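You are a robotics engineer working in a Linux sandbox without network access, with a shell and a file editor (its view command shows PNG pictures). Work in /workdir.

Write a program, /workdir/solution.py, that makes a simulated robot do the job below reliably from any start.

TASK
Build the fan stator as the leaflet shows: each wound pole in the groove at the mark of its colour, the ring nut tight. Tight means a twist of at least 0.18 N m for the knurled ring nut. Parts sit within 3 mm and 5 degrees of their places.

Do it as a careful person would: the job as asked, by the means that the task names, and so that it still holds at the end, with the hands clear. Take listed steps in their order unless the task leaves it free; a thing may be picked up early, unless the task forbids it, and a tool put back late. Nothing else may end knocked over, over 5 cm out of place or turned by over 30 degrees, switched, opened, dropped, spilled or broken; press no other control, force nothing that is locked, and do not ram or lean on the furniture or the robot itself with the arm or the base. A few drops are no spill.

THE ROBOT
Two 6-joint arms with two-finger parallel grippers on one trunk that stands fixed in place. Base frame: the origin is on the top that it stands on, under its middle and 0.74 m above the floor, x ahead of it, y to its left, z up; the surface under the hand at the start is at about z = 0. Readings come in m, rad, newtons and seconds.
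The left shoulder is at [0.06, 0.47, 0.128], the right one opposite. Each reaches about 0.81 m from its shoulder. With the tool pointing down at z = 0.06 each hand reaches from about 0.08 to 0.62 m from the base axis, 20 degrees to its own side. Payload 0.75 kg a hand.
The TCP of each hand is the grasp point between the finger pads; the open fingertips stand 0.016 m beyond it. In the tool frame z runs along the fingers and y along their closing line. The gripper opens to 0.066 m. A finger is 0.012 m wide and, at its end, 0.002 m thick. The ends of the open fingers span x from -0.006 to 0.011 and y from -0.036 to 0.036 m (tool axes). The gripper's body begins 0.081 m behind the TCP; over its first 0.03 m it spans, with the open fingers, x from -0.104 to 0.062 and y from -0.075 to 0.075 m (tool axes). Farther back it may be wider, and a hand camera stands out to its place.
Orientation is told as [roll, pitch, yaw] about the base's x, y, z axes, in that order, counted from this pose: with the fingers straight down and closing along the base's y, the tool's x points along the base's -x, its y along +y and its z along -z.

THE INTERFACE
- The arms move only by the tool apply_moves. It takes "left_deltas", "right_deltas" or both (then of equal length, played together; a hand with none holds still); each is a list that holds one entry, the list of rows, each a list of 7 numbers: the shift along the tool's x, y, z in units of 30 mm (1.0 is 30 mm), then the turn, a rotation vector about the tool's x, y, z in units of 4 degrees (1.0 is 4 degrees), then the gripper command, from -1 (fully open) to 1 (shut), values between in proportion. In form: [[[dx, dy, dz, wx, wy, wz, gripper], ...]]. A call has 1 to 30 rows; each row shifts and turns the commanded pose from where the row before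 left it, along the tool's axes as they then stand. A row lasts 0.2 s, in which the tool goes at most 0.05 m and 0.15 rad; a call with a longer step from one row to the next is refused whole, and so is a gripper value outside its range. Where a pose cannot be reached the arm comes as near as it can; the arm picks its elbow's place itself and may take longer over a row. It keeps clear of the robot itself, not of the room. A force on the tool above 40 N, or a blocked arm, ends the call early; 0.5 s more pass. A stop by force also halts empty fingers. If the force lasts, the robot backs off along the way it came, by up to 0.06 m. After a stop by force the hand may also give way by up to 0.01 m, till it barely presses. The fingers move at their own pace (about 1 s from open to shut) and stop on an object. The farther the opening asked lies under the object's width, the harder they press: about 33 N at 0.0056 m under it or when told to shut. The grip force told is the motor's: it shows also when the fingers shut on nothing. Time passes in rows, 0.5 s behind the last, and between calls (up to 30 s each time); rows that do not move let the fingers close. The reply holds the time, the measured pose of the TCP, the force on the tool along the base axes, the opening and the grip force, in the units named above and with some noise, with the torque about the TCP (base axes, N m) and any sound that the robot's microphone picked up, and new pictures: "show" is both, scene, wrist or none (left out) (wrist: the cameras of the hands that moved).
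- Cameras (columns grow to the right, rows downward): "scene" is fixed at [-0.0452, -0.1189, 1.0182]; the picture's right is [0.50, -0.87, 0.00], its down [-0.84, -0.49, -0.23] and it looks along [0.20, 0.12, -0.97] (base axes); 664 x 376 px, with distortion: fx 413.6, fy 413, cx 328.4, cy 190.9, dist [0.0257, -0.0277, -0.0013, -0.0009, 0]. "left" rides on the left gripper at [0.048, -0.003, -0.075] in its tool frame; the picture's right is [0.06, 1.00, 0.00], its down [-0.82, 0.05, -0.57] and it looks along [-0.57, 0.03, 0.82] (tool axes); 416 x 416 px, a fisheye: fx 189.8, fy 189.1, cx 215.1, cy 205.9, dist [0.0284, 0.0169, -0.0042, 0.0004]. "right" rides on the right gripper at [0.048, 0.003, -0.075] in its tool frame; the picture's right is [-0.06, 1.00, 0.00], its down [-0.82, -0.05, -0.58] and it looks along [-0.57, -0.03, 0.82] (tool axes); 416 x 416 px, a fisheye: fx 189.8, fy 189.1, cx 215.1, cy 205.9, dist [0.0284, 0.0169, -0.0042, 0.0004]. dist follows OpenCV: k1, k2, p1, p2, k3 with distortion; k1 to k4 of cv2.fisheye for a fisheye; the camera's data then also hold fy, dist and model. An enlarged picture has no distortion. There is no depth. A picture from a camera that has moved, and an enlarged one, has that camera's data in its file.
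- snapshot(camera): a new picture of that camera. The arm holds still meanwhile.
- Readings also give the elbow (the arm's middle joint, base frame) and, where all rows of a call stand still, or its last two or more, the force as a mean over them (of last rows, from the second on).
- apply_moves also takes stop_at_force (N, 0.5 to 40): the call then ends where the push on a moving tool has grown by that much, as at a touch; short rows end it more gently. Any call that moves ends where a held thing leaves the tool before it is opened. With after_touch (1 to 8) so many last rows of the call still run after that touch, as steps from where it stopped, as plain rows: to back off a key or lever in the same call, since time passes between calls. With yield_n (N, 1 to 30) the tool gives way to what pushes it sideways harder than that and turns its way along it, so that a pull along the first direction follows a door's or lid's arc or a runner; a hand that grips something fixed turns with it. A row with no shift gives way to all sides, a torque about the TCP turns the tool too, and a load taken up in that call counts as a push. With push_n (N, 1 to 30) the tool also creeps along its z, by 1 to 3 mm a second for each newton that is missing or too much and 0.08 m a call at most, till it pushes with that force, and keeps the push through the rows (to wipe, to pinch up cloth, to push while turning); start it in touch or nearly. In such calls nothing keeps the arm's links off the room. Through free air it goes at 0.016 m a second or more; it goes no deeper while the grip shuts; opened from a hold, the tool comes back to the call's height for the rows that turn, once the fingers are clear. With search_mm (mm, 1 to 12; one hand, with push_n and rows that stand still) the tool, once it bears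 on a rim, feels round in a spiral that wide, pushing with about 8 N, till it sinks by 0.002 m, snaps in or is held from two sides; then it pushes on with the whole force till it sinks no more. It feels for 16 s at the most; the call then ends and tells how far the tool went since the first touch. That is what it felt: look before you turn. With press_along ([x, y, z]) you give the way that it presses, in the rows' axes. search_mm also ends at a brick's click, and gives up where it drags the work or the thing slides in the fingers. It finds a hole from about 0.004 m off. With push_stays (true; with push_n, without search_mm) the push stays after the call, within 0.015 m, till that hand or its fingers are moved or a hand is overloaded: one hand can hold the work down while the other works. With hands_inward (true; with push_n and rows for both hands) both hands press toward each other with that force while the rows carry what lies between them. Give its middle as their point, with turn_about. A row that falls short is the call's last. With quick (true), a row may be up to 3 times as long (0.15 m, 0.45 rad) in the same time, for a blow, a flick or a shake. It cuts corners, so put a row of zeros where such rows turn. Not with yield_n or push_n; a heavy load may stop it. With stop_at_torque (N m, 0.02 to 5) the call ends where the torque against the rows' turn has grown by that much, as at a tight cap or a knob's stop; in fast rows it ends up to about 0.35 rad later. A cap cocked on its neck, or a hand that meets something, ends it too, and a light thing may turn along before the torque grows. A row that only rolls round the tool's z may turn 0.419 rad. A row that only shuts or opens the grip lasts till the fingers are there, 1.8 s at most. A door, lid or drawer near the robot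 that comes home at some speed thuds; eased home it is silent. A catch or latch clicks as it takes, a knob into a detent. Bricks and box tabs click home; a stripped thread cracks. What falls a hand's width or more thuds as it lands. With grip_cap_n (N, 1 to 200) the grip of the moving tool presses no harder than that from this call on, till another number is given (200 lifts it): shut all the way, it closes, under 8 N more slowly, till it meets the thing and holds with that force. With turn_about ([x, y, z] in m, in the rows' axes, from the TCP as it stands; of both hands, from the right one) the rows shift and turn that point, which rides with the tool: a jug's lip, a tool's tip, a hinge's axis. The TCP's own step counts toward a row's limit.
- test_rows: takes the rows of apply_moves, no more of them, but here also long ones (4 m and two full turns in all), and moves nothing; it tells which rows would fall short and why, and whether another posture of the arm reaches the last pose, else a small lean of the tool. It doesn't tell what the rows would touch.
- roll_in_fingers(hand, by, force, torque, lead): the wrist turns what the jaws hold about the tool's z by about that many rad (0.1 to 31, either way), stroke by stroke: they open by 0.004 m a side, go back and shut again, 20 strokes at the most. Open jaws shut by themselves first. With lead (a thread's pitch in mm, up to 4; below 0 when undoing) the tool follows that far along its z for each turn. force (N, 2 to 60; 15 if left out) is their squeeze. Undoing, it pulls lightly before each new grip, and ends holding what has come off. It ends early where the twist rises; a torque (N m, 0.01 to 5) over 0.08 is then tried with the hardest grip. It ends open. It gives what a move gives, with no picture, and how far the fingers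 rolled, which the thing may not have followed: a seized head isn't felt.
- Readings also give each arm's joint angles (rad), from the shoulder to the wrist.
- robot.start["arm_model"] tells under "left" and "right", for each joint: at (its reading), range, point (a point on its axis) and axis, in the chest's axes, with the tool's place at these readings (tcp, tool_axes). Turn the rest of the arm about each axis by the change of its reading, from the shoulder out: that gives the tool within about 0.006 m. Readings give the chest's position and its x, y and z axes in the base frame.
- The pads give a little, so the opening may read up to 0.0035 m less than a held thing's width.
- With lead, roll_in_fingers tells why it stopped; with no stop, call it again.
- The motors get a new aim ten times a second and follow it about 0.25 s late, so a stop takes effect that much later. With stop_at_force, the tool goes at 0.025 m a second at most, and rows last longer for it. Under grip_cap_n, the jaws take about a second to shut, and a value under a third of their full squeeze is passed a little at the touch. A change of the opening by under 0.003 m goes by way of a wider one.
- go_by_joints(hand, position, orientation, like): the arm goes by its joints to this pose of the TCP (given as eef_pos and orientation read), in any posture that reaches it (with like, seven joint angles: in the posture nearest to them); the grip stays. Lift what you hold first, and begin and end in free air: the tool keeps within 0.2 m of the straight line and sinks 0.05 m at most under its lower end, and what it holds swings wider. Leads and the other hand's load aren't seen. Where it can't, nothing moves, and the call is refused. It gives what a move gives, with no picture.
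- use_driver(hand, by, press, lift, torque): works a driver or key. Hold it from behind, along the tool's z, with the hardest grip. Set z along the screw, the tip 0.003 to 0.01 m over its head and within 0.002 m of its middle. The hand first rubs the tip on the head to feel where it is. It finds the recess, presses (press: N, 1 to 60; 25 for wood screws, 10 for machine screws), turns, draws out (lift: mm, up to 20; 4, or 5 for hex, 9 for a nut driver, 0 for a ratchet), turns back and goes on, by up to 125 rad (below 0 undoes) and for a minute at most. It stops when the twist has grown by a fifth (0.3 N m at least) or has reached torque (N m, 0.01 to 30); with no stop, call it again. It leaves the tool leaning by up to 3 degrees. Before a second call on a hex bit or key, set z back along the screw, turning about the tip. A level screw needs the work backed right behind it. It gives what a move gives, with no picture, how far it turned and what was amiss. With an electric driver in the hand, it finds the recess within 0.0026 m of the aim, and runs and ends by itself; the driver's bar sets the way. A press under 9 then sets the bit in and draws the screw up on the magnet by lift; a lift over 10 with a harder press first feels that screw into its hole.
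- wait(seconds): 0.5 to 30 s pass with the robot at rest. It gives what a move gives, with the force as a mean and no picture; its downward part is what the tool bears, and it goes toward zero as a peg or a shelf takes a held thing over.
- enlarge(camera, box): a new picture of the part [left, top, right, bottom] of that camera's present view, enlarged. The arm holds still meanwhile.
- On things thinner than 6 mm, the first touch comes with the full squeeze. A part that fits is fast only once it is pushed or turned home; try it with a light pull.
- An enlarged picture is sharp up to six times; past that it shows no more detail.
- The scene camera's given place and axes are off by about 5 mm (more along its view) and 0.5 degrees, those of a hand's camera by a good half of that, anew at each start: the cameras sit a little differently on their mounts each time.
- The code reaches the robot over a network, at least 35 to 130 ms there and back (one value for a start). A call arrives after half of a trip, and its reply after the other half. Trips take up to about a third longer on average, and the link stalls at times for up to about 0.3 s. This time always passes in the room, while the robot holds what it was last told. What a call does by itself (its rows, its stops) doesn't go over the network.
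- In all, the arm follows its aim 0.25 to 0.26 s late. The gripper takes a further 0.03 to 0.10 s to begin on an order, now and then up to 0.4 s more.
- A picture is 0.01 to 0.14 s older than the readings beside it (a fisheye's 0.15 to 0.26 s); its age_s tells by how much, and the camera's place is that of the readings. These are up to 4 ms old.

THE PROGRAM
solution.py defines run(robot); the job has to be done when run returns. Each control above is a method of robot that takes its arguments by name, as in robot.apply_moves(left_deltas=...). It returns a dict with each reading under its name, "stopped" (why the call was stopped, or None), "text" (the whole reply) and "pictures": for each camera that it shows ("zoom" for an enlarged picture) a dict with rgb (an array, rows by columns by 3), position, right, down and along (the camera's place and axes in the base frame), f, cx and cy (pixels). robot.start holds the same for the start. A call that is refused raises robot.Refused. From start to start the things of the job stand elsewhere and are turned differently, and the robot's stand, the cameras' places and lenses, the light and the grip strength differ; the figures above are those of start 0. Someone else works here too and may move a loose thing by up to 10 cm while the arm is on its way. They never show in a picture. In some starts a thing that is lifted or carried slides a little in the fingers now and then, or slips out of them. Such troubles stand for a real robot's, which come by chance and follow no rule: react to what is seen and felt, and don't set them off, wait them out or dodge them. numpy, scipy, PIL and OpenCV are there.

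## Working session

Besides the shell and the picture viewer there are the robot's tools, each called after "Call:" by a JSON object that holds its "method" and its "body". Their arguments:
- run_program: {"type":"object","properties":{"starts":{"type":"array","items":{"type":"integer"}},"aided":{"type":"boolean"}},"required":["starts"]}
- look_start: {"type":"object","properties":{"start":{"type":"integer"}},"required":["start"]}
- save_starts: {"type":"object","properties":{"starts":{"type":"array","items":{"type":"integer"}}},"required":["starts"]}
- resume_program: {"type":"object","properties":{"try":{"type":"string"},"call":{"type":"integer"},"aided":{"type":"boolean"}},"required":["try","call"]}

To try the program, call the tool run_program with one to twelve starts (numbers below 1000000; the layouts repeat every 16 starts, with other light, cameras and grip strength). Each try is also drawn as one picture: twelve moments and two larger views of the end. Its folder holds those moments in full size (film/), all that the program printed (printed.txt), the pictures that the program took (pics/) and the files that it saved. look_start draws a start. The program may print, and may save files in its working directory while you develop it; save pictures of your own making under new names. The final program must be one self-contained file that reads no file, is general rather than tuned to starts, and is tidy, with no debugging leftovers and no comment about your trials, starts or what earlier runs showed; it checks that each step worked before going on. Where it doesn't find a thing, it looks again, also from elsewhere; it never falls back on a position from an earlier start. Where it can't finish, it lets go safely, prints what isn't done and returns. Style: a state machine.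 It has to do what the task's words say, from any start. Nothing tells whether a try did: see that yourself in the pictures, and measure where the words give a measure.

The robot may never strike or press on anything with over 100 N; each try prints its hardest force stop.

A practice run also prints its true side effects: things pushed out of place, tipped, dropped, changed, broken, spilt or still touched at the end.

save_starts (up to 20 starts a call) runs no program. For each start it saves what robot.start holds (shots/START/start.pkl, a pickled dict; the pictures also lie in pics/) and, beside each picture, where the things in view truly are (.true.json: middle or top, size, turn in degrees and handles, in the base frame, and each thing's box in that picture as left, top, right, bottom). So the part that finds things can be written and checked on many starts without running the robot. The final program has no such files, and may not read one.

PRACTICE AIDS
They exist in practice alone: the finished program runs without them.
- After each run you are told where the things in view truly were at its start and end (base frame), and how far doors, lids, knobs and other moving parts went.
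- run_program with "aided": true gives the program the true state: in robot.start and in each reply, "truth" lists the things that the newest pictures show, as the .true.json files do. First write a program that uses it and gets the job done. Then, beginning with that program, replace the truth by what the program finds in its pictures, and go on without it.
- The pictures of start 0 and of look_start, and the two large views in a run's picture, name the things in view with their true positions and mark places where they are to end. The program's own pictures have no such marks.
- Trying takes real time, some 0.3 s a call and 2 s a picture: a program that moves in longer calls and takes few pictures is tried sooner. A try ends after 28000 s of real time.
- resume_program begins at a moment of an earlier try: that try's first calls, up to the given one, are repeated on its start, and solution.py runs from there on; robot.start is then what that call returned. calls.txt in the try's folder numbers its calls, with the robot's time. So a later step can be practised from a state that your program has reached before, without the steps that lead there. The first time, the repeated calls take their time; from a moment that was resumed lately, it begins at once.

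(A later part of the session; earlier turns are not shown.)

```bash
cd /workdir && cat src/g_*.py
```

```text
# ---------------------------------------------------------------- what is on the bench, and what a hand may not touch

BOARD_TOP = 8 * MM
BOARD, PLATE = slab(-100, 100, 85, -20, 8), slab(-70, 70, 70, -20, 12)
# The leaflet's frame lies in the middle of its foot; it leans back along x.
LEAFLET = Shape([([(x, y, z) for x, z in ((-2, 0), (195, 0), (108, 268), (125, 268)) for y in (-212, 212)], NOTHING)], 1e4)
MAST = Shape([(prism(circle(52, 12), -20, 62), NOTHING), (prism(circle(38, 12), 0, 104), NOTHING),
              (np.vstack([prism(circle(23, 12), 89, 90), prism(circle(23, 12), 499, 500) - 145 * X]), NOTHING)], 1e4)
PEDESTAL = Shape([(prism(circle(112, 8), -20, 22), NOTHING), (prism(circle(62, 12), 0, 150), NOTHING)], 1e4)
# The robot's own guard keeps the commanded hand out of this shape round the arm's foot.
GUARD = Shape([(prism([turn(Z * k * 90 * DEG)[:2, :2] @ (107, y) for k in range(4) for y in (-50, 50)], -20, 87), NOTHING),
               (prism(circle(75, 12), 0, 135), NOTHING)], 1e4)
# The wall with its window sill, the machine on the right and the tins at the back, from the middle of the bench.
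ROOM = Shape([(block(-900, 900, 100, 0, 1500) + 750 * Y, NOTHING), (block(-900, 150, 100, 433, 467) + 680 * Y, NOTHING),
              (block(-900, 50, 100, 0, 1500) - 830 * Y, NOTHING), (block(320, 900, 900, 0, 130), NOTHING)], 1e4)


def box_points(xs, ys, zs, spacing):
    """Points on the faces of a box, all in mm."""
    axes = [np.linspace(a, b, int((b - a) / spacing) + 2) for a, b in (xs, ys, zs)]
    points = np.array(list(itertools.product(*axes)))
    return points[((points == points.min(0)) | (points == points.max(0))).any(1)]


def finger_points():
    """Points round one finger, from its tip upward, in mm."""
    sections = np.array([(0, 5, 0, 1.5), (46, 23, 2, 20), (64, 31, 2, 22), (97, 23, 2, 23)], float)
    points = []
    for up in (0, 3, 7, 12, 18, 25, 33, 43, 54, 66, 80):
        half, inner, outer = (np.interp(up, sections[:, 0], column) for column in sections.T[1:])
        points += [(x, y, -up) for x in np.linspace(-half, half, 3 + int(half / 6)) for y in (inner, outer)]
    return np.array(points)


FINGER_POINTS = finger_points() * MM
BODY_POINTS = np.vstack([box_points((-27, 25), (-77, 77), (-121, -95), 20), box_points((33, 62), (-13, 13), (-106, -88), 16),
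                         box_points((-124, -48), (-36, 36), (-164, -114), 27),
                         box_points((-48, 48), (-48, 48), (-246, -156), 50)]) * MM
ELBOW_POINTS = box_points((-20, 80), (-52, 52), (200, 322), 65) * MM


def hand_points(opening):
    """Points on a hand, in the tool's frame, and the room that each is to keep."""
    finger = FINGER_POINTS + Y * opening / 2
    points = np.vstack([finger, finger * (1, -1, 1), BODY_POINTS])
    return points, np.minimum(1.5 * MM - 0.06 * points[:, 2], 8 * MM)


def rod_gap(points, start, end, radius):
    along = end - start
    share = np.clip(((points - start) * along).sum(-1) / (along * along).sum(-1), 0, 1)
    return norm(points - start - share[..., None] * along) - radius


class Part:
    """A pole, the ring or the nut: its pose on the bench, in the hand (hold) and on the hub (seat)."""

    def __init__(self, kind, frame, seen_from):
        self.kind, self.name, self.frame, self.seen_from = kind, NAMES[kind], frame, seen_from
        self.hold = self.seat = None

    @property
    def shape(self):
        return SHAPES[self.kind]

    @property
    def middle(self):
        return apply(self.frame, self.shape.centre)


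class Bench:
    """The robot's map of the bench."""
    CELL = 4 * MM
    GRID = raster(330, CELL) + (0.25, 0, 4 * MM)

    def __init__(self, arms, hub):
        self.arms, self.hub, self.parts, self.boards = arms, hub, [], []
        self.plate = np.eye(4)
        self.centre_on_hub()
        self.green, self.pale, self.olive = np.zeros((3,) + self.GRID.shape[:2], np.float32)

    def centre_on_hub(self):
        """Takes the hub's place as the middle of the bench, with the leaflet close behind it till that is seen."""
        self.middle = self.hub[:3, 3].copy()
        self.leaflet = shift(self.middle + 0.115 * X)

    def move_hub(self, hub):
        self.hub = hub
        for part in self.parts:
            if part.seat is not None:
                part.frame = hub @ part.seat

    def paint(self, view):
        """Notes from a wide picture where the bench is green, where a board or paper lies, and where the hub's plate."""
        sight = self.GRID - view.frame[:3, 3]
        pixels = view.project(self.GRID)
        weight = np.float32((norm(sight) < 0.55) * view.inside(pixels, 12) * (unit(sight)[..., 2] / norm(sight)) ** 2)
        (warm, yellow), light = cv2.split(sample(view.chroma, pixels)), sample(view.rgb[..., 1], pixels)
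        green = (warm < -0.04) & (np.abs(yellow - 0.045) < 0.05) & (light > 35)
        grey = ~green & (np.abs(warm) < 0.04) & (light > 0.6 * np.median(np.r_[light[green & (weight > 0)], 100]))
        self.green += weight * green
        self.pale += weight * (grey & (np.abs(yellow) < 0.04))
        self.olive += weight * (~green & (np.abs(warm) < 0.04) & (np.abs(yellow - 0.07) < 0.04))

    def rectangle(self, inside, outside, size, yaws, allowed):
        """The pose, and its score, at which a rectangle's rim best parts two kinds of cells."""
        local = raster(2 * int(norm(size) / 2 / self.CELL) + 11, self.CELL)
        found = []
        for yaw in yaws:
            beyond = (np.abs(local @ turn(Z * yaw))[..., :2] - np.array(size) / 2).max(-1)
            score = 0
            for cells, side in ((inside, -1), (outside, 1)):
                rim = np.clip(side * beyond / self.CELL + 0.5, 0, 1) * (np.abs(beyond) < 18 * MM)
                score = score + cv2.filter2D(cells, -1, np.float32(rim / rim.sum() / 2), borderType=cv2.BORDER_CONSTANT)
            score = np.where(allowed, score, -1)
            found.append((score.max(), yaw, *self.GRID.reshape(-1, 3)[score.argmax(), :2]))
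        score, yaw, x, y = max(found)
        return pose(turn(Z * yaw), (x, y, 0)), score

    def shares(self):
        """For each cell, from -1 to 1, how green it is and how pale."""
        seen = np.maximum(self.green + self.pale + self.olive, 1e-3)
        return (2 * self.green / seen - 1) * (seen > 1e-3), (self.pale - self.green) / seen

    def outline_leaflet(self):
        green, offset = self.shares()[0], self.GRID - self.middle
        ahead = (offset[..., 0] > 0.15) & (norm(offset) < 0.4)
        strip, score = self.rectangle(-green, green, (0.19, 0.42), np.arange(-24, 25, 1.5) * DEG, ahead)
        if score > 0.3:
            self.leaflet = strip @ shift(-0.095 * X)

    def outline_flats(self):
        (green, pale), offset = self.shares(), self.GRID - self.hub[:3, 3]
        plate = self.rectangle(-green, green, (0.14, 0.14), np.arange(0, 90, 3) * DEG, norm(offset) < 7 * MM)[0]
        self.plate = pose(self.hub[:3, :3].T @ plate[:3, :3])
        behind = apply(inverse(self.leaflet), self.GRID)
        pale[(behind[..., 0] > 0) & (np.abs(behind[..., 1]) < 0.21 + behind[..., 0])] = 0
        self.boards = []
        for _ in range(2):
            board, fit = self.rectangle(pale, -pale, (0.2, 0.17), np.arange(0, 180, 2) * DEG, norm(offset) < 0.45)
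            if fit > 0.45:
                self.boards.append(board)
                pale[norm(self.GRID - board[:3, 3]) < 0.13] = 0

    def flats(self):
        return [(PLATE, self.hub @ self.plate)] + [(BOARD, board) for board in self.boards]

    def obstacles(self, but=None):
        """Shapes with their poses, other than the flat things that parts lie on."""
        return ([(HUB, self.hub), (LEAFLET, self.leaflet), (ROOM, shift(self.middle)), (MAST, np.eye(4))]
                + [(PEDESTAL, shift(arm.shoulder * (1, 1, 0))) for arm in self.arms]
                + [(part.shape, part.frame) for part in self.parts if part is not but])

    def floor_gap(self, points):
        return np.min([points[..., 2]] + [shape.gap(apply(inverse(frame), points)) for shape, frame in self.flats()], 0)

    def gap(self, points, but=None):
        return np.min([shape.gap(apply(inverse(frame), points)) for shape, frame in self.obstacles(but)], 0)

    def clearance(self, arm, joints, opening, but=None, load=None, floor=0.0, alone=False):
        """For each posture, the room to spare round the arm and the load's points.

        The floor counts as raised by floor; alone leaves the other arm out, as if it were parked.
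        The elbow strays far less from its path than the hand, so its room counts fourfold.
        """
        upper, fore, tcp = arm.links(joints)
        tool = tcp @ shift(arm.tips)
        local, room = hand_points(opening)
        count = len(local)
        if load is not None:
            local, room = np.vstack([local, load]), np.r_[room, np.full(len(load), 3 * MM)]
        hand = local @ tool[:, :3, :3].swapaxes(1, 2) + tool[:, None, :3, 3]
        elbow = arm.shoulder + (upper @ UPPER_ARM)[:, None]
        outer = hand[:, (local[:, 2] < -0.07) & (local[:, 2] > -0.17)]
        own = np.minimum(rod_gap(outer, elbow, elbow + 0.22 * fore[:, None, :, 2], 0.022),
                         rod_gap(outer, arm.shoulder, elbow, 0.045))
        told = arm.forward(joints - arm.offsets)
        guarded = local[:count] @ told[:, :3, :3].swapaxes(1, 2) + (told[:, None, :3, 3] - arm.shoulder * (1, 1, 0))
        own = np.minimum(own.min(1), GUARD.gap(guarded).min(1) - 2 * MM)
        bracket = arm.shoulder + ELBOW_POINTS @ upper.swapaxes(1, 2)
        forearm = elbow + np.linspace(0.06, 0.26, 5)[:, None] * fore[:, None, :, 2]
        points = np.concatenate([hand, bracket, forearm], 1)
        room = np.r_[room, np.full(len(ELBOW_POINTS), 8 * MM), np.full(5, 0.022)]
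        gaps = [self.gap(points, but), self.floor_gap(points - floor * Z)]
        for other in self.arms:
            if other is not arm and not alone:
                axes, _, end = other.links(other.joints)
                chain = other.shoulder, other.shoulder + axes @ UPPER_ARM, *apply(end, [-HAND * Z, -0.05 * Z])
                gaps += [rod_gap(points, a, b, radius) for a, b, radius in zip(chain, chain[1:], (0.07, 0.06, 0.13))]
        worth = np.r_[np.ones(len(local)), np.full(len(ELBOW_POINTS), 4), np.ones(5)]
        return np.minimum(((np.min(gaps, 0) - room) * worth).min(1), own)

    def route(self, arm, goal, margin=0.012):
        """Postures that take the arm and its load clear of everything to the goal, or None."""
        part = arm.load
        load = part and apply(part.hold, part.shape.corners[::4])
        opening = max(arm.opening, arm.opening_asked)

        def spare(joints):
            return self.clearance(arm, joints, opening, part, load, floor=0.045)

        def passable(a, b):
            joints = np.linspace(a, b, int(np.abs(b - a) @ (14, 14, 12, 7, 7, 4)) + 3)
            need = np.minimum(margin, np.minimum(*(end - 2 * MM + 5 * margin * np.abs(joints - q).max(1) for q, end in ends)))
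            return all((spare(joints[k::3]) > need[k::3]).all() for k in (1, 2, 0))

        start = arm.joints
        ends = list(zip((start, goal), spare(np.array([start, goal]))))
        if passable(start, goal):
            return [goal]
        chance = np.random.default_rng(0)
        upward = np.array([0, -0.6, -0.4, 0, 0.5, 0])
        reached = [[start], [goal]]
        for size in np.linspace(0.1, 0.9, 60):
            via = start + (goal - start) * chance.uniform(-0.1, 1.1, 6) + size * (upward + chance.normal(0, 0.5, 6))
            if not arm.allows(via) or spare(via[None])[0] < margin:
                continue
            for side in (0, 1):
                if passable(reached[side][0], via):
                    for far in reached[1 - side][:5]:
                        if passable(via, far):
                            way = [far, via, goal] if side else [via, far, goal]
                            return [q for q in way[:2] if q is not start and q is not goal] + [goal]
                    reached[side].append(via)
        return self.route(arm, goal, 0.003) if margin > 0.003 else None
```

```bash
cd /workdir && cat src/h_*.py
```

```text
# ---------------------------------------------------------------- keeping the map true

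class Lookout:
    """Looks through the cameras and enters what they show in the map."""

    def __init__(self, bench):
        self.bench, self.poles = bench, PoleFinder()

    def screens(self, eye, point, but=None):
        """What may hide the surroundings of the point from the camera."""
        to_camera = inverse(eye.camera)
        return eye.screens() + [(part.shape, to_camera @ part.frame) for part in self.bench.parts
                                if part is not but and norm(part.middle - point) < 0.11]

    def sight_hub(self, eye):
        """The hub's pose in the camera's frame, or None; it may be some centimetres from where the map has it."""
        view = eye.close_up(self.bench.hub[:3, 3], 0.09)
        frame = view and hub_by_marks(view, inverse(view.frame) @ self.bench.hub)
        if frame is None:
            return None
        fit = Fit(view, HUB, screens=self.screens(eye, self.bench.hub[:3, 3]))
        frame = fit.refine(frame)
        return frame if fit.quality > 0.3 and (view.frame @ frame)[2, 2] > np.cos(12 * DEG) else None

    def search_hub(self, eye):
        """Finds the hub anywhere in the middle of the bench; returns whether it did."""
        before = self.bench.hub
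        view = eye.close_up(before[:3, 3], 0.24)
        if view is None:
            return False
        guess = guess_hub(view, before[:3, 3])
        self.bench.move_hub(max((guess @ pose(turn(Z * 120 * DEG * k)) for k in range(3)), key=lambda f: f[:, 0] @ before[:, 0]))
        seen = self.sight_hub(eye)
        if seen is None:
            self.bench.move_hub(before)
            return False
        hub, lens = eye.camera @ seen, eye.camera[:3, 3]
        foot = lens + (hub[:3, 3] - lens) * lens[2] / (lens[2] - hub[2, 3])
        self.bench.move_hub(pose(swing(hub[:3, 2], Z) @ hub[:3, :3], foot))
        return True

    def spot_hub(self, eye):
        """Finds a hub that has been pushed aside; returns whether it did."""
        seen = self.sight_hub(eye)
        if seen is not None:
            self.bench.move_hub(eye.camera @ seen)
        return seen is not None

    def track_hub(self, eye):
        """Corrects the hub's pose from a close picture; returns whether the hub is about where it was."""
        view = eye.close_up(apply(self.bench.hub, DISC_TOP * Z), 0.076)
        if view is None:
            return False
        fit = Fit(view, HUB, screens=self.screens(eye, self.bench.hub[:3, 3]))
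        frame = fit.slide(inverse(view.frame) @ self.bench.hub, 7 * MM)
        frame = fit.refine(frame, (9, 6, 4, 3, 2, 2), (0.004, 0.02))
        if fit.quality > 0.35:
            self.bench.move_hub(view.frame @ frame)
        return fit.quality > 0.35

    def part_fit(self, eye, part):
        """A fit for a close picture of the part, and the reaches that narrow it down; None where it's out of sight."""
        view = eye.close_up(part.middle, part.shape.radius + 7 * MM)
        if view is None:
            return None, None
        screens = self.screens(eye, part.middle, part) + [(HUB_CORE, inverse(view.frame) @ self.bench.hub)]
        scale = view.focus[0] / norm(part.middle - view.frame[:3, 3]) * MM
        return Fit(view, part.shape, part.kind, screens), np.maximum(np.array([2, 1.5, 1.1, 0.8, 0.55, 0.4, 0.35]) * scale, 1.5)

    def track(self, eye, part):
        """Corrects a part's pose from a close picture; returns whether the part is about where it was."""
        fit, reaches = self.part_fit(eye, part)
        if fit is None:
            return False
        frame = fit.refine(fit.slide(inverse(eye.camera) @ part.frame, 6 * MM), reaches)
        if fit.quality > 0.25:
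            part.frame = eye.camera @ frame
        return fit.quality > 0.25

    def height_over(self, eye, part, seat):
        """How far above its seat a part shows in its groove or on the shaft; None where it doesn't show there."""
        before, base = part.frame, self.bench.hub @ seat
        part.frame = base @ shift(8 * MM * Z)
        fit, reaches = self.part_fit(eye, part)
        part.frame = before
        if fit is None:
            return None
        if part.shape is NUT:
            fit.shape = NUT_FACE
        frames = [inverse(eye.camera) @ base @ shift(height * MM * Z) for height in np.arange(-1.5, 20, 1.5)]
        play = raster(5, 0.4 * MM).reshape(-1, 3) @ frames[0][:3, :3].T
        scores = np.array([fit.scan(frame, play, reaches[4]) for frame in frames])
        level, move = np.unravel_index(scores.argmax(), scores.shape)
        frame = eye.camera @ fit.refine(shift(play[move]) @ frames[level], reaches[3:], (0.001, 0.02))
        if fit.quality < (0.28 if part.shape is NUT else 0.22):
            return None
        part.frame = frame
        return (inverse(base) @ frame)[2, 3]

    def track_load(self, arm, doubt, guided=None):
        """Measures how the part sits in the fingers; returns whether it showed there.

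        It counts as unmoved but for the doubt, or as guided to that pose, unless it fits clearly better otherwise.
        """
        part = arm.load
        fit, reaches = self.part_fit(arm, part)
        tool, pads = inverse(arm.camera) @ arm.tool, apply(inverse(part.hold), -3 * MM * Z)
        kept = fit.refine(tool @ part.hold, reaches[1:], (doubt, doubt / 0.05), pads)
        found = [(1.1 * fit.evidence, fit.quality, kept)]
        if guided is not None:
            frame = fit.refine(fit.slide(inverse(arm.camera) @ guided, 2 * MM), reaches[2:], (0.002, 0.02))
            found.append((1.25 * fit.evidence, fit.quality, frame))
        slides = np.array([(x, 0, z) for x in np.arange(-6, 6.1, 0.5) for z in np.arange(-3, 9, 1.5)]) * MM @ tool[:3, :3].T
        for angles in (np.arange(-9, 10, 3), np.r_[-48:-11:4, 12:49:4]):
            pivoted = [nudged(kept, np.r_[0, 0, 0, tool[:3, 1] * angle * DEG], pads) for angle in angles]
            scores = np.array([fit.scan(frame, slides, reaches[4]) for frame in pivoted])
            ranking = np.argsort(-scores.max(1))[:2]
            for index in ranking:
                frame = fit.refine(shift(slides[scores[index].argmax()]) @ pivoted[index], reaches[2:], (0.003, 0.1), pads)
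                found.append((fit.evidence, fit.quality, frame))
            if max(quality for _, quality, _ in found) > 0.27 and abs(angles[ranking[0]]) < 9:
                break
        _, quality, frame = max(found, key=lambda entry: entry[0])
        if quality > 0.18:
            part.hold = inverse(tool) @ frame
            part.frame = arm.tool @ part.hold
        return quality > 0.18

    def examine(self, eye, kind, point, known=None):
        """The pose of a part of this kind that lies near the point, or None."""
        view = eye.close_up(point, SHAPES[kind].radius + 12 * MM)
        if view is None:
            return None
        if kind in MARKS:
            frame, score = self.poles.find(view, kind, point, known)
            convincing = score > 0.8
        else:
            screens = eye.screens() + [(HUB_CORE, inverse(view.frame) @ self.bench.hub)]
            frame, score = find_round(view, SHAPES[kind], point, known, screens)
            convincing = score > 0.32
        if not convincing:
            return None
        corners = apply(frame, SHAPES[kind].corners)
        ground = DISC_TOP * (norm((corners - self.bench.hub[:3, 3])[:, :2]) < MARK_RADIUS)
        return frame if -0.015 < (corners[:, 2] - ground).min() < 0.07 else None

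    def taken(self, part, frame):
        """Whether another part is where this pose would put the part."""
        return any(norm(apply(frame, part.shape.centre) - other.middle) < (20 if POLE in (part.shape, other.shape) else 8) * MM
                   for other in self.bench.parts if other is not part)

    def revisit(self, eye, part):
        """Examines a loose part anew; returns whether it is still there."""
        frame = self.examine(eye, part.kind, part.middle, part.frame)
        if frame is None or self.taken(part, frame):
            return self.track(eye, part)
        part.frame, part.seen_from = frame, norm(part.middle - eye.camera[:3, 3])
        return True

    def check_on(self, eye, part):
        """Brings the map up to date for a loose part and its surroundings."""
        near = [other for other in self.bench.parts
                if other is not part and other.seat is None and norm(other.middle - part.middle) < 0.075]
        if not self.revisit(eye, part):
            self.bench.parts.remove(part)
        for other in near:
            self.revisit(eye, other)
        self.look(eye, 0.3)

    def strays(self, view, kind, reach):
        """Places on the bench or the hub where the picture has this kind's colour and the map has nothing."""
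        bench, lens = self.bench, view.frame[:3, 3]
        masks = [(np.uint8((view.share(kind) > 0.5) & (norm(view.chroma) > 0.095)), 70)]
        if kind == COPPER and kind in self.missing():
            masks.append((np.uint8(view.share(BLACK) > 0.5), 700))
        known = [apply(part.frame, part.shape.centre + (part.shape.corners - part.shape.centre) * 1.2) for part in bench.parts
                 if part.seat is None or part.kind == kind or kind == COPPER or part.kind == YELLOW and kind == BRASS]
        known += [apply(bench.hub, mark + raster(3, 12 * MM).reshape(-1, 3)) for mark in MARK_PLACES]
        places = []
        for mask, least in masks:
            for corners in known:
                if apply(inverse(view.frame), corners)[:, 2].min() > 0:
                    cv2.fillConvexPoly(mask, cv2.convexHull(view.project(corners).round().astype(np.int32)), 0)
            _, _, stats, middles = cv2.connectedComponentsWithStats(cv2.morphologyEx(mask, cv2.MORPH_CLOSE, np.ones((3, 3))))
            for area, pixel in sorted(zip(stats[1:, cv2.CC_STAT_AREA], middles[1:]), key=lambda blob: -blob[0])[:60]:
                ray = view.ray(pixel)
                for ground, radius in ((4 * MM, np.inf), (HUB_TOP, 0.06), (HUB_TOP + 17 * MM, 0.035)):
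                    distance = (SHAPES[kind].centre[2] + ground - lens[2]) / min(ray[2], -1e-3)
                    point = lens + distance * ray
                    to_leaflet = inverse(bench.leaflet)
                    printed = LEAFLET.cast(apply(to_leaflet, lens), (to_leaflet[:3, :3] @ ray)[None])[0][0] < distance + 0.04
                    if (0 < distance < reach and least < area * (distance / view.focus[0] / MM) ** 2 < 4000 and not printed
                            and (np.abs(point - bench.middle)[:2] < (0.36, 0.62)).all()
                            and norm((point - bench.hub[:3, 3])[:2]) < radius):
                        places.append(point)
        return places

    def look(self, eye, reach=0.45):
        """Takes a wide picture and examines whatever the map doesn't explain or knows only from afar."""
        view, parts = eye.snapshot(), self.bench.parts
        if isinstance(eye, Arm):
            self.bench.paint(view)
        for part in parts:
            if part.seat is None and part.hold is None and norm(part.middle - view.frame[:3, 3]) < part.seen_from - 0.12:
                self.revisit(eye, part)
        for kind in SHAPES:
            tried = []
            for point in self.strays(view, kind, reach):
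                explained = [part.middle for part in parts if part.seat is None or kind not in self.missing()]
                if any(norm(point - other) < 28 * MM for other in tried + explained):
                    continue
                tried.append(point)
                frame = self.examine(eye, kind, point)
                if frame is not None:
                    self.enter(view, Part(kind, frame, norm(point - view.frame[:3, 3])))
        return view

    def enter(self, view, new):
        """Adds a part; where that makes one too many, the one that has left its place goes."""
        parts = self.bench.parts
        if self.taken(new, new.frame):
            return
        alike = [part for part in parts if part.kind == new.kind]
        if len(alike) == LEAFLET_STEPS.count(new.kind):
            share = view.share(new.kind)

            def presence(part):
                pixels = view.project(part.middle + raster(12, 3 * MM))
                return sample(share, pixels).mean() + 0.1 * (1 - view.inside(pixels).mean()) + 0.3 * norm(part.middle - new.middle)

            parts.remove(min(alike, key=lambda part: presence(part) + (part.hold is not None)))
        parts.append(new)

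    def missing(self):
        kinds = [part.kind for part in self.bench.parts]
        return [kind for kind in SHAPES if kinds.count(kind) < LEAFLET_STEPS.count(kind)]
```

```bash
cd /workdir && cat src/i_*.py
```

```text
# ---------------------------------------------------------------- choosing grasps and moves

DRAW_BACK, HOVER, LIFT = 25 * MM, 40 * MM, 60 * MM
# How far above its seat each part leaves the fingers, and at what height it first meets the hub.
LET_GO = {POLE: 0.0, RING: 6.5 * MM, NUT: 13.5 * MM}
FIRST_TOUCH = {POLE: 20 * MM, RING: 25 * MM, NUT: 15 * MM}
RING_SEAT, NUT_SEAT = HUB_TOP, HUB_TOP + 10 * MM
# A round part that lies upside down is turned over in two quarter turns, by way of a stand on its rim.
TURNING_TILTS = (-49, 49, -131, 131, 180)
RIM_RESTS = [heading(yaw * DEG) for yaw in range(0, 360, 40)]

# A grasp's frame is the tool's in the part's; only a firm one serves for fitting the part to the hub.
Grasp = collections.namedtuple("Grasp", "frame width opening cost firm")
# A move takes the part to its seat, given in the hub's frame, or else to a stand on the bench.
Move = collections.namedtuple("Move", "cost arm part grasp stand seat")


def grasps_of(shape, centre, width, tilts, reaches, firm_tilt=-1, shun=None):
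    """Grasps that close along the y of the frame centre, tilted about it, by (depth, rise, cost) of the fingertips."""
    grasps = []
    for flip, tilt, (depth, rise, extra), margin in itertools.product((0, np.pi), tilts, reaches, (14 * MM, 8 * MM)):
        frame = centre @ pose(turn(Y * tilt * DEG), rise * MM * Z) @ tool_down(flip, -depth * MM * Z)
        opening = min(width + margin, WIDEST)
        points = apply(inverse(frame), shape.points)
        if shun and shun.gap(apply(frame, fingers(width).corners)).min() < 2.6 * MM:
            continue
        if all(fingers(gap).gap(points).min() > 1.4 * MM for gap in (width + 4 * MM, opening)):
            firm = abs(tilt) <= firm_tilt and rise == 0
            if firm and shape is NUT:
                frame = frame @ shift(FINGERTIPS * X)
            awkward = min(abs(tilt), 45) / 100 + 0.6 * (margin < 10 * MM) + 0.5 * (shape is POLE and firm and flip > 0)
            grasps.append(Grasp(frame, width, opening, extra + awkward, firm))
    return grasps


def all_grasps():
    """A pole is held by its terminal block or, only to shift it, over its body; ring and nut by their rims."""
    terminal, tilts, around = shift(np.array([47.4, 0, 38]) * MM), range(-90, 91, 15), range(0, 360, 15)
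    reaches = [(5.5, 0, 0), (4.3, 0, 0.1), (3, 0, 0.2), (3, 2.5, 0.5), (0, 1.5, 0.8), (2, 5, 1.0)]
    plain = [(3, 0, 0.2), (0.5, 0, 0.5)]
    pole = (grasps_of(POLE, terminal, 11.6 * MM, tilts, reaches, 30, BOBBIN)
            + grasps_of(POLE, terminal @ pose(turn(Z * 90 * DEG)), 14 * MM, tilts, reaches, shun=BOBBIN)
            + grasps_of(POLE, pose(turn(X * 90 * DEG), np.array([46.5, 0, 22.5]) * MM), 45 * MM, around, plain)
            + grasps_of(POLE, pose(turn(Z * 90 * DEG), np.array([39.6, 0, 15]) * MM), 38.2 * MM, around, plain)
            + grasps_of(POLE, shift(np.array([30.3, 0, 15]) * MM), 17.8 * MM, range(-165, 0, 15), [(4, 0, 0.4), (2, 0, 0.7)]))
    ring, nut = [], []
    for across in (turn(Z * yaw * DEG) for yaw in range(0, 180, 20)):
        ring += grasps_of(RING, pose(across, RING.centre), 54 * MM, (0, -15, 15, -30, 30) + TURNING_TILTS,
                          [(2, 0, 0), (0, 0, 0.4)], 15)
        nut += grasps_of(NUT, pose(across, NUT.centre), 27.8 * MM, (0, -30, 30) + TURNING_TILTS,
                         [(3, 0, 0), (0, 0, 0.4)], 0)
    return {POLE: pole, RING: ring, NUT: nut}


def stages(tool):
    """The tool's frames at a grasp, drawn back from it, hovering over it, and with the part lifted."""
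    back = tool @ shift(-DRAW_BACK * Z)
    return np.stack([tool, back, shift(HOVER * Z) @ back, shift(LIFT * Z) @ tool], -3)


def resting(shape, up, yaw, spot):
    """The pose of a shape that rests on the spot with this direction of its own upward."""
    rotation = turn(Z * yaw) @ (swing(up, Z) if up[2] > -1 else turn(X * np.pi))
    return pose(rotation, spot - rotation @ shape.centre * (1, 1, 0) - Z * (shape.corners @ up).min())


def spun_like(frame, other):
    """The pose of a round part, spun about its own axis to be most like the other."""
    return pose(swing(other[:3, 2], frame[:3, 2]) @ other[:3, :3], frame[:3, 3])


def centred(hold, grasp):
    """A part's pose in the tool's frame once the closing fingers have pushed it to their middle."""
    return shift(-Y * apply(hold, grasp.frame[:3, 3])[1]) @ hold


class Planner:
    """Finds the next move: to the seat if one grasp serves at both ends, else by way of a stand on the bench."""

    def __init__(self, bench, arms):
        self.bench, self.arms, self.grasps = bench, arms, all_grasps()
        self.failed = []

    def seats(self, kind):
        """The free places of this kind, each as the list of its poses in the hub's frame."""
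        if kind not in MARKS:
            return [[pose(turn(Z * yaw * DEG), Z * (RING_SEAT if kind == COPPER else NUT_SEAT)) for yaw in range(0, 360, 30)]]
        taken = [part.seat for part in self.bench.parts if part.seat is not None]
        grooves = [pose(turn(Z * PITCH * k), DISC_TOP * Z) for k in range(MARKS.index(kind), GROOVES, 3)]
        return [[groove] for groove in grooves if not any(np.allclose(groove, seat) for seat in taken)]

    def stands(self, part, ups=(Z,)):
        """Poses in which the part can be put down on a free and flat spot, and what speaks against each."""
        bench = self.bench
        spots = (raster(31, 25 * MM) + bench.middle * (1, 1, 0)).reshape(-1, 3)
        spots = spots[(spots[:, 0] > 0.06) & (spots[:, 0] < bench.middle[0] + 0.12)]
        rim = np.array(circle(part.shape.radius + 4 * MM, 12)) @ np.eye(2, 3)
        heights = 20 * MM - bench.floor_gap(spots[:, None] + rim + 20 * MM * Z)
        spots[:, 2] = heights.max(1)
        room = bench.gap(spots + 20 * MM * Z, part) - part.shape.radius
        chosen = (np.ptp(heights, axis=1) < 0.5 * MM) & (room > 12 * MM)
        costs = 2 * norm(spots - part.middle) + 2 * norm(spots - bench.middle) + 30 * np.maximum(0.04 - room, 0)
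        chosen &= costs <= np.sort(np.r_[costs[chosen], np.full(1001, np.inf)])[1000 // len(ups)]
        turns = np.array([resting(part.shape, up, yaw * DEG, np.zeros(3)) for up in ups for yaw in range(0, 360, 30)])
        frames = np.repeat(turns[None], chosen.sum(), 0)
        frames[..., :3, 3] += spots[chosen, None]
        return frames.reshape(-1, 4, 4), np.repeat(costs[chosen], len(turns))

    def efforts(self, arm, frames, grasps):
        """For each pose of a part and each grasp, how awkward it is for the arm; infinite where out of reach."""
        tools = np.asarray(frames)[:, None] @ np.reshape([grasp.frame for grasp in grasps], (-1, 4, 4))
        lean = np.arccos(np.clip(-tools[..., 2, 2], -1, 1))
        costs = np.full(lean.shape, np.inf)
        near = (lean < 62 * DEG) & (norm(tools[..., :3, 3] - arm.shoulder) < 0.82)
        joints = arm.solve(stages(tools[near]))
        room = np.minimum(joints - arm.limits[0], arm.limits[1] - joints).min((1, 2))
        usable = (room > 0.03) & (np.ptp(joints, axis=1).max(1) < 0.7)
        costs[near] = np.where(usable, 1.5 * lean[near] ** 2 + 3 * np.maximum(0.3 - room, 0), np.inf)
        return costs

    def crowding(self, arm, part, frame, grasp, placing=False):
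        """How little room the hand has for this grasp of the part at this pose; infinite where it has none."""
        joints = arm.solve(stages(frame @ grasp.frame))
        floor = np.clip(self.bench.floor_gap(apply(frame, part.shape.corners)).min(), -4 * MM, 2 * MM)
        opening = min(grasp.opening, grasp.width + 8 * MM) if placing else grasp.opening
        spare = self.bench.clearance(arm, joints, opening, part, floor=floor, alone=True)
        return np.inf if spare.min() < 0 or spare[2:].min() < 4 * MM else max(0, 1 - spare.min() / (5 * MM))

    def allows(self, arm, part, frame, grasp):
        return np.isfinite(self.efforts(arm, [frame], [grasp])[0, 0]) and np.isfinite(self.crowding(arm, part, frame, grasp))

    def repeats(self, arm, tool):
        """How often the arm has failed at about this frame of the tool."""
        return sum(one is arm and norm(difference(tool, other) * np.repeat([15, 1], 3)) < 0.4 for one, other in self.failed)

    def picks(self, arm, part, frame, firm):
        """The best grasps, with their costs, by which the arm can take the part from this pose."""
        grasps = [grasp for grasp in self.grasps[part.shape] if grasp.firm or not firm]
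        costs = self.efforts(arm, [frame], grasps)[0] + [grasp.cost for grasp in grasps]
        picks, served = [], []
        for index in np.argsort(costs)[:np.isfinite(costs).sum()]:
            grasp = grasps[index]
            key = tuple(grasp.frame[:3, :3].round(2).ravel())
            cost = np.inf if key in served else costs[index] + self.crowding(arm, part, frame, grasp)
            if np.isfinite(cost):
                served.append(key)
                picks.append((cost + 1.5 * self.repeats(arm, frame @ grasp.frame), grasp))
        return picks

    def transfers(self, arm, part, picks, goals, costs=0.0):
        """Yields cost, grasp and the goal's number for the ways to put the part down, the likely best first."""
        totals = self.efforts(arm, goals, [grasp for _, grasp in picks]) + [cost for cost, _ in picks] + np.reshape(costs, (-1, 1))
        for index in np.argsort(totals, axis=None)[:min(np.isfinite(totals).sum(), 400)]:
            goal, pick = np.unravel_index(index, totals.shape)
            cost = totals[goal, pick] + self.crowding(arm, part, goals[goal], picks[pick][1], placing=True)
            if np.isfinite(cost):
                yield cost, picks[pick][1], goal

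    def release_poses(self, part, seats):
        return self.bench.hub @ shift(LET_GO[part.shape] * Z) @ np.array(seats)

    def direct(self, part, frame, places):
        """For each place, the best move of the part from this pose to it, or None."""
        picks = [(arm, self.picks(arm, part, frame, True)) for arm in self.arms]
        moves = []
        for seats in places:
            ways = [Move(cost, arm, part, grasp, None, seats[goal]) for arm, own in picks for cost, grasp, goal in
                    itertools.islice(self.transfers(arm, part, own, self.release_poses(part, seats)), 3)]
            moves.append(min(ways, key=lambda move: move.cost, default=None))
        return moves

    def staged(self, part, frame, places):
        """A move to an upright stand from which the part can go straight to one of the places, or None."""
        stands, costs = self.stands(part)
        firm = [grasp for grasp in self.grasps[part.shape] if grasp.firm and grasp.cost < 0.9]
        ends = self.release_poses(part, sum(places, []))
        costs += np.min([(self.efforts(arm, stands, firm) + self.efforts(arm, ends, firm).min(0)
                          + [grasp.cost for grasp in firm]).min(1) for arm in self.arms], 0)
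        return self.aside(part, frame, stands, costs, lambda stand: any(self.direct(part, stand, places)))

    def aside(self, part, frame, stands, costs, leads_on):
        """The best move to one of the stands that passes the test, or None."""
        moves = []
        for arm in self.arms:
            tried = []
            for cost, grasp, goal in self.transfers(arm, part, self.picks(arm, part, frame, False), stands, costs):
                if len(tried) == 8:
                    break
                if all(norm(difference(stands[goal], other) * np.repeat([20, 1], 3)) > 0.9 for other in tried):
                    tried.append(stands[goal])
                    if leads_on(stands[goal]):
                        moves.append(Move(cost, arm, part, grasp, stands[goal], None))
                        break
        return min(moves, key=lambda move: move.cost, default=None)

    def any_stand(self, arm, part, grasp):
        """A stand, upright if may be, for a part that the arm holds by this grasp, or None."""
        for ups in ([Z], POLE_RESTS[1:]) if part.shape is POLE else ([Z], RIM_RESTS, [-Z]):
            stands, costs = self.stands(part, ups)
            for _, _, goal in self.transfers(arm, part, [(0, grasp)], stands, costs):
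                if not self.repeats(arm, stands[goal] @ grasp.frame):
                    return stands[goal]
        return None

    def next_move(self, parts):
        """The next move toward the hub for one of these parts, all of one kind, or None."""
        places = self.seats(parts[0].kind)
        table = [self.direct(part, part.frame, places) for part in parts]
        pairings = [[row[k] for row, k in zip(table, order)] for order in itertools.permutations(range(len(places)), len(parts))]
        moves = min(pairings, key=lambda pairing: sum(move.cost if move else 8 for move in pairing))
        if any(moves):
            return min(filter(None, moves), key=lambda move: move.cost)
        for part in parts:
            move = self.staged(part, part.frame, places)
            if move:
                return move
        for part in parts:
            stands, costs = self.stands(part, POLE_RESTS if part.shape is POLE else RIM_RESTS + [Z])
            move = self.aside(part, part.frame, stands, costs, lambda stand: self.staged(part, stand, places))
            if move:
                return move
        return None

    def clearing_move(self, parts):
        """A move that only takes one of these parts, or a neighbour, to a handier place; None if there is none."""
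        near = [other for other in self.bench.parts if other.seat is None and other not in parts
                and any(norm(other.middle - part.middle) < 0.075 for part in parts)]
        for part in parts + near:
            stands, costs = self.stands(part, POLE_RESTS if part.shape is POLE else [Z, -Z])
            places = stands[:, :3, 3]
            costs += 8 * np.min([np.abs(norm(places - arm.shoulder) - 0.38) for arm in self.arms], 0)
            costs += np.where(np.min([norm(places - one.middle) for one in parts], 0) < 0.09, 9, 0) + (stands[:, 2, 2] < 0.9)
            move = self.aside(part, part.frame, stands, costs, lambda stand: True)
            if move:
                return move
        return None
```

```bash
cd /workdir && sed -n 1,300p src/m_*.py
```

```text
# ---------------------------------------------------------------- the job

# Places that the survey looks at, from the middle of the bench and mirrored for the right side.
SURVEY_PLACES = [(0.10, 0.25), (-0.13, 0.20), (0.0, 0.40), (-0.1, 0.0), (0.22, 0.35), (-0.25, 0.3), (0.05, 0.1)]
# The last joint's angle at the start of a stroke on the nut, and the stroke's length (rad).
STROKE_START, STROKE = -2.7, 5.4
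# The twist (N m) that the nut is to get beyond the wrist's own friction; 0.18 counts as tight.
TIGHT = 0.28
MOST_TRIES = 16


class Job:
    """A state machine: each state is a method that returns the next state, or None at the end."""

    def __init__(self, robot):
        self.robot, self.scene = robot, Eye(robot, "scene")
        self.arms = [Arm(robot, side) for side in ("left", "right")]
        self.bench = Bench(self.arms, shift(0.25 * X))
        self.lookout, self.planner = Lookout(self.bench), None
        self.chance = np.random.default_rng(0)
        self.busy = list(self.arms)
        self.move, self.resume = None, self.find_hub
        self.tries = self.fittings = self.strokes = self.searches = 0
        self.tight = self.hub_lost = False

    def step(self, state):
        try:
            return state()
        except (Halted, self.robot.Refused) as trouble:
            print("An arm was held up:", trouble)
            self.tries += 1
            return self.recover if self.tries < MOST_TRIES else self.give_up("the arms are held up again and again")

    # ------------------------------------------------------------ moves

    def reach(self, arm, frames, costs=0.0):
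        """Takes the arm to the nearest of these tool frames that it can get to; returns whether there was one."""
        joints = arm.solve(np.array(frames))
        costs = np.where(arm.allows(joints), costs + np.abs(joints - arm.joints) @ (1, 1, 1, 0.4, 0.4, 0.25), np.inf)
        order = np.argsort(costs)[:min(80, np.isfinite(costs).sum())]
        if len(order):
            order = order[self.bench.clearance(arm, joints[order], WIDEST, arm.load, floor=0.05) > 0.01]
        return any(self.travel(arm, joints[index]) for index in order[:3])

    def travel(self, arm, joints):
        way = arm.allows(joints, -0.06) and self.bench.route(arm, joints)
        if way:
            arm.follow(way)
        return bool(way)

    def park(self, arm):
        places = [tool_down(yaw * DEG, (0.34, arm.outward * y, 0.19)) for y in (0.42, 0.36) for yaw in range(-180, 180, 45)]
        parked = self.reach(arm, places, np.repeat([0, 1], 8))
        if parked and arm in self.busy:
            self.busy.remove(arm)
        return parked

    def take_turn(self, arm):
        """Clears the middle of the bench for this arm."""
        for other in self.busy[:]:
            if other is not arm and other in self.arms:
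                self.park(other)
        if arm and arm not in self.busy:
            self.busy.append(arm)

    def overlook(self, arm, point, distance, whim=0.0):
        """Aims the hand's camera at the point from above; the whim makes it pick another side each time."""
        leans = np.array([(0, 20), (0, 5), (0, 35), (0, -10), (20, 20), (-20, 20)])
        frames = arm.sightlines(point, distance, leans)
        self.take_turn(arm)
        arm.opening_asked = WIDEST
        slant = np.tile(norm(leans - leans[0]) / 30, len(frames) // len(leans))
        return self.reach(arm, frames, slant + whim * self.chance.random(len(frames)))

    def nearest_arm(self, point):
        return min(self.arms, key=lambda arm: norm(arm.shoulder - point))

    def withdraw(self, arm, opening):
        """Opens the fingers, draws them back from the part and raises the hand."""
        arm.let_go(opening)
        for frame in stages(arm.tool)[1:3]:
            arm.glide(frame, 0.008, free=False)

    def sight_load(self, doubt=0.2 * MM, guided=None):
        """Measures how the part sits in the hand; returns whether it is there and held as it was taken."""
        arm = self.move.arm
        return self.move.grasp.width - arm.opening < 6 * MM and self.lookout.track_load(arm, doubt, guided)

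    # ------------------------------------------------------------ getting to know the place

    def find_hub(self):
        right = self.arms[1]
        for arm in self.arms:
            arm.synchronise()
        found = self.lookout.search_hub(self.scene)
        for attempt in range(4):
            if not found:
                self.bench.middle[1] = -0.1
                self.overlook(right, self.bench.hub[:3, 3] - 0.05 * Y * attempt, 0.33, attempt)
                found = self.lookout.search_hub(right) or self.lookout.search_hub(self.scene)
        if not found:
            return self.give_up("the hub stand was not found")
        self.bench.centre_on_hub()
        self.resume = self.clear_arms
        return self.clear_arms

    def clear_arms(self):
        for arm in self.arms[::-1] + self.arms[1:]:
            if arm in self.busy:
                self.park(arm)
        for arm in self.busy:
            print(f"The {arm.name} arm has no room to unfold and stays where it is.")
        self.arms = [arm for arm in self.arms if arm not in self.busy]
        self.resume = self.calibrate
        return self.calibrate if self.arms else self.give_up("no arm can move")

    def calibrate(self):
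        calibration = Calibration(self.bench.arms, self.bench.hub)
        for arm in self.arms:
            self.take_turn(arm)
            leans = np.array(list(itertools.product((-20, 0, 20), (-5, 15, 35))))
            visited, count, tips_found = [], 0, False
            while count < 6 and len(visited) < 12:
                frames = arm.sightlines(apply(self.bench.hub, DISC_TOP * Z), 0.24 if count else 0.27, leans)
                apart = [norm((arm.solve(frames) - joints) * (2, 2, 2, 1, 1, 0.5)) for joints in visited]
                if not self.reach(arm, frames, -6 * np.min(apart, 0) if visited else 0):
                    break
                visited.append(arm.joints)
                seen = self.lookout.sight_hub(arm)
                if seen is not None:
                    calibration.add(arm, seen)
                    self.bench.hub = calibration.hub
                    count += 1
                if count >= 4:
                    self.bench.paint(arm.snapshot())
                    tips_found = arm.find_fingertips() if count == 6 or not tips_found else True
            if count < 3:
                return self.give_up(f"the {arm.name} camera could not be calibrated")
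        self.bench.centre_on_hub()
        self.bench.outline_leaflet()
        self.planner, self.resume = Planner(self.bench, self.arms), self.survey
        return self.survey

    def survey(self):
        for number, (x, y) in enumerate(SURVEY_PLACES):
            for side in (-1, 1) if number % 2 == 0 else (1, -1):
                point = self.bench.middle + (x, side * y, 0)
                arm = self.nearest_arm(point)
                wanted = self.lookout.missing() or (number < 2 and not self.searches)
                if wanted and self.overlook(arm, point, 0.3, self.searches):
                    self.lookout.look(arm)
        self.bench.outline_leaflet()
        self.bench.outline_flats()
        self.searches += 1
        self.resume = self.choose
        return self.choose

    def refind_hub(self):
        """Looks from several sides for a hub stand that is no longer where it was."""
        self.tries += 1
        for whim in range(4):
            if whim == 1:
                self.take_turn(None)
                self.lookout.search_hub(self.scene)
            arm = self.nearest_arm(self.bench.hub[:3, 3])
            if self.overlook(arm, self.bench.hub[:3, 3], 0.28, whim) and (self.lookout.spot_hub(arm) or
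                                                                         self.lookout.search_hub(arm) and self.lookout.spot_hub(arm)):
                self.hub_lost = False
                self.lookout.look(arm)
                return self.choose
        return self.give_up("the hub stand is no longer to be found")

    # ------------------------------------------------------------ fetching a part

    def choose(self):
        if self.hub_lost:
            return self.refind_hub
        parts = self.bench.parts
        seated = collections.Counter(part.kind for part in parts if part.seat is not None)
        kind = next((kind for kind in LEAFLET_STEPS if seated[kind] < LEAFLET_STEPS.count(kind)), None)
        if kind is None:
            return self.inspect if self.tight else self.visit_nut
        self.tries += 1
        loose = [part for part in parts if part.kind == kind and part.seat is None]
        if self.tries > MOST_TRIES:
            return self.give_up(f"a {NAMES[kind]} could not be " + ("brought to the hub" if loose else "found"))
        if not loose:
            self.tries += 3
            return self.survey
        self.move, self.fittings, self.strokes = self.planner.next_move(loose), 0, 0
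        if self.move:
            return self.approach
        self.tries += 3
        for part in loose:
            arm = self.nearest_arm(part.middle)
            if self.overlook(arm, part.middle, 0.2, 1.5):
                self.lookout.check_on(arm, part)
        loose = [part for part in loose if part in parts]
        self.move = loose and (self.planner.next_move(loose) or self.planner.clearing_move(loose))
        return self.approach if self.move else self.choose

    def approach(self):
        _, arm, part, grasp, _, _ = self.move
        self.take_turn(arm)
        arm.opening_asked = grasp.opening
        planned = part.frame @ grasp.frame
        if not self.travel(arm, arm.solve(stages(planned)[2])):
            self.planner.failed.append((arm, planned))
            return self.choose
        self.lookout.check_on(arm, part)
        if part not in self.bench.parts:
            return self.choose
        if part.shape is not POLE:
            part.frame = spun_like(part.frame, planned @ inverse(grasp.frame))
        moved = difference(part.frame @ grasp.frame, planned)
        unchanged = norm(moved[:3]) < 18 * MM and norm(moved[3:]) < 12 * DEG
        return self.grasp if unchanged and self.planner.allows(arm, part, part.frame, grasp) else self.choose

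    def grasp(self):
        _, arm, part, grasp, _, _ = self.move
        arm.glide(stages(part.frame @ grasp.frame)[1])
        planned = part.frame @ grasp.frame
        if not self.lookout.track(arm, part) or norm(difference(part.frame @ grasp.frame, planned)[:3]) > 9 * MM:
            arm.glide(shift(HOVER * Z) @ arm.tool)
            return self.choose
        arm.close_in(part.frame @ grasp.frame)
        arm.grip(0, grip_cap_n=200)
        if not -4.5 * MM < arm.opening - grasp.width < 3 * MM:
            self.planner.failed.append((arm, planned))
            self.withdraw(arm, grasp.opening)
            return self.choose
        arm.take(part, centred(inverse(arm.tool) @ part.frame, grasp))
        arm.glide(shift(LIFT * Z) @ arm.tool, 0.008)
        if not self.sight_load(1.5 * MM):
            self.planner.failed.append((arm, planned))
            return self.put_aside
        return self.carry if self.move.stand is None else self.set_down

    def lose(self):
        """Looks for a part that has slipped out of the fingers."""
        _, arm, part, grasp, _, _ = self.move
        print(f"The {part.name} has slipped out of the fingers.")
        self.bench.parts.remove(part)
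        arm.let_go(grasp.opening)
        arm.rise_to(0.11)
        arm.grip(WIDEST)
        if self.move.seat is not None and self.misfit(part, self.move.seat)[0] < 15 * MM:
            self.bench.parts.append(part)
            return self.check_seat
        self.lookout.look(arm)
        for point in (part.middle, self.bench.middle):
            if self.lookout.missing() and self.overlook(arm, point * (1, 1, 0), 0.26):
                self.lookout.look(arm)
        return self.choose

    def put_aside(self):
        """Lifts a part that can't go where it was meant to, and finds a stand for it."""
        arm, part = self.move.arm, self.move.part
        if arm.opening < 1 * MM:
            return self.lose
        self.tries += 1
        arm.rise_to(arm.tool[2, 3] + SHAFT_TOP + 5 * MM - apply(part.frame, part.shape.corners)[:, 2].min())
        self.sight_load()
        stand = self.planner.any_stand(arm, part, self.move.grasp._replace(frame=inverse(part.hold)))
        if stand is None or self.tries > MOST_TRIES:
            return self.give_up(f"the {part.name} could not be put down")
        self.move = self.move._replace(stand=stand, seat=None)
        return self.set_down

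    def set_down(self):
        _, arm, part, grasp, stand, _ = self.move
        if not self.travel(arm, arm.solve(shift(LIFT * Z) @ stand @ inverse(part.hold))):
            self.planner.failed.append((arm, stand @ inverse(part.hold)))
            return self.put_aside
        if not self.sight_load() and arm.opening < 1 * MM:
            return self.lose
        self.lookout.look(arm, 0.25)
        if self.bench.gap(apply(stand, part.shape.corners), part).min() < 4 * MM:
            return self.put_aside
        arm.glide(shift(8 * MM * Z) @ stand @ inverse(part.hold))
        arm.press(3)
        self.withdraw(arm, min(grasp.opening, grasp.width + 12 * MM))
        self.lookout.check_on(arm, part)
        return self.choose

    # ------------------------------------------------------------ fitting a part to the hub

    def aim(self, height):
        """The tool's frame that puts the held part this far above its seat."""
        part = self.move.part
        play = 0.5 * MM * X * (part.shape is POLE)
        return self.bench.hub @ self.move.seat @ shift(play + height * Z) @ inverse(part.hold)

    def misfit(self, part, seat):
        """How far a part's inner end lies beside its seat, how far above it, and by what angle it is off."""
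        frame = inverse(self.bench.hub @ seat) @ part.frame
        if part.shape is not POLE:
            return norm(frame[:2, 3]), frame[2, 3], np.arccos(min(frame[2, 2], 1))
        off = apply(frame, DOVETAIL) - DOVETAIL
        return norm(off[:2] - (0.4 * MM, 0)), off[2], norm(turn_vector(frame[:3, :3]))
```

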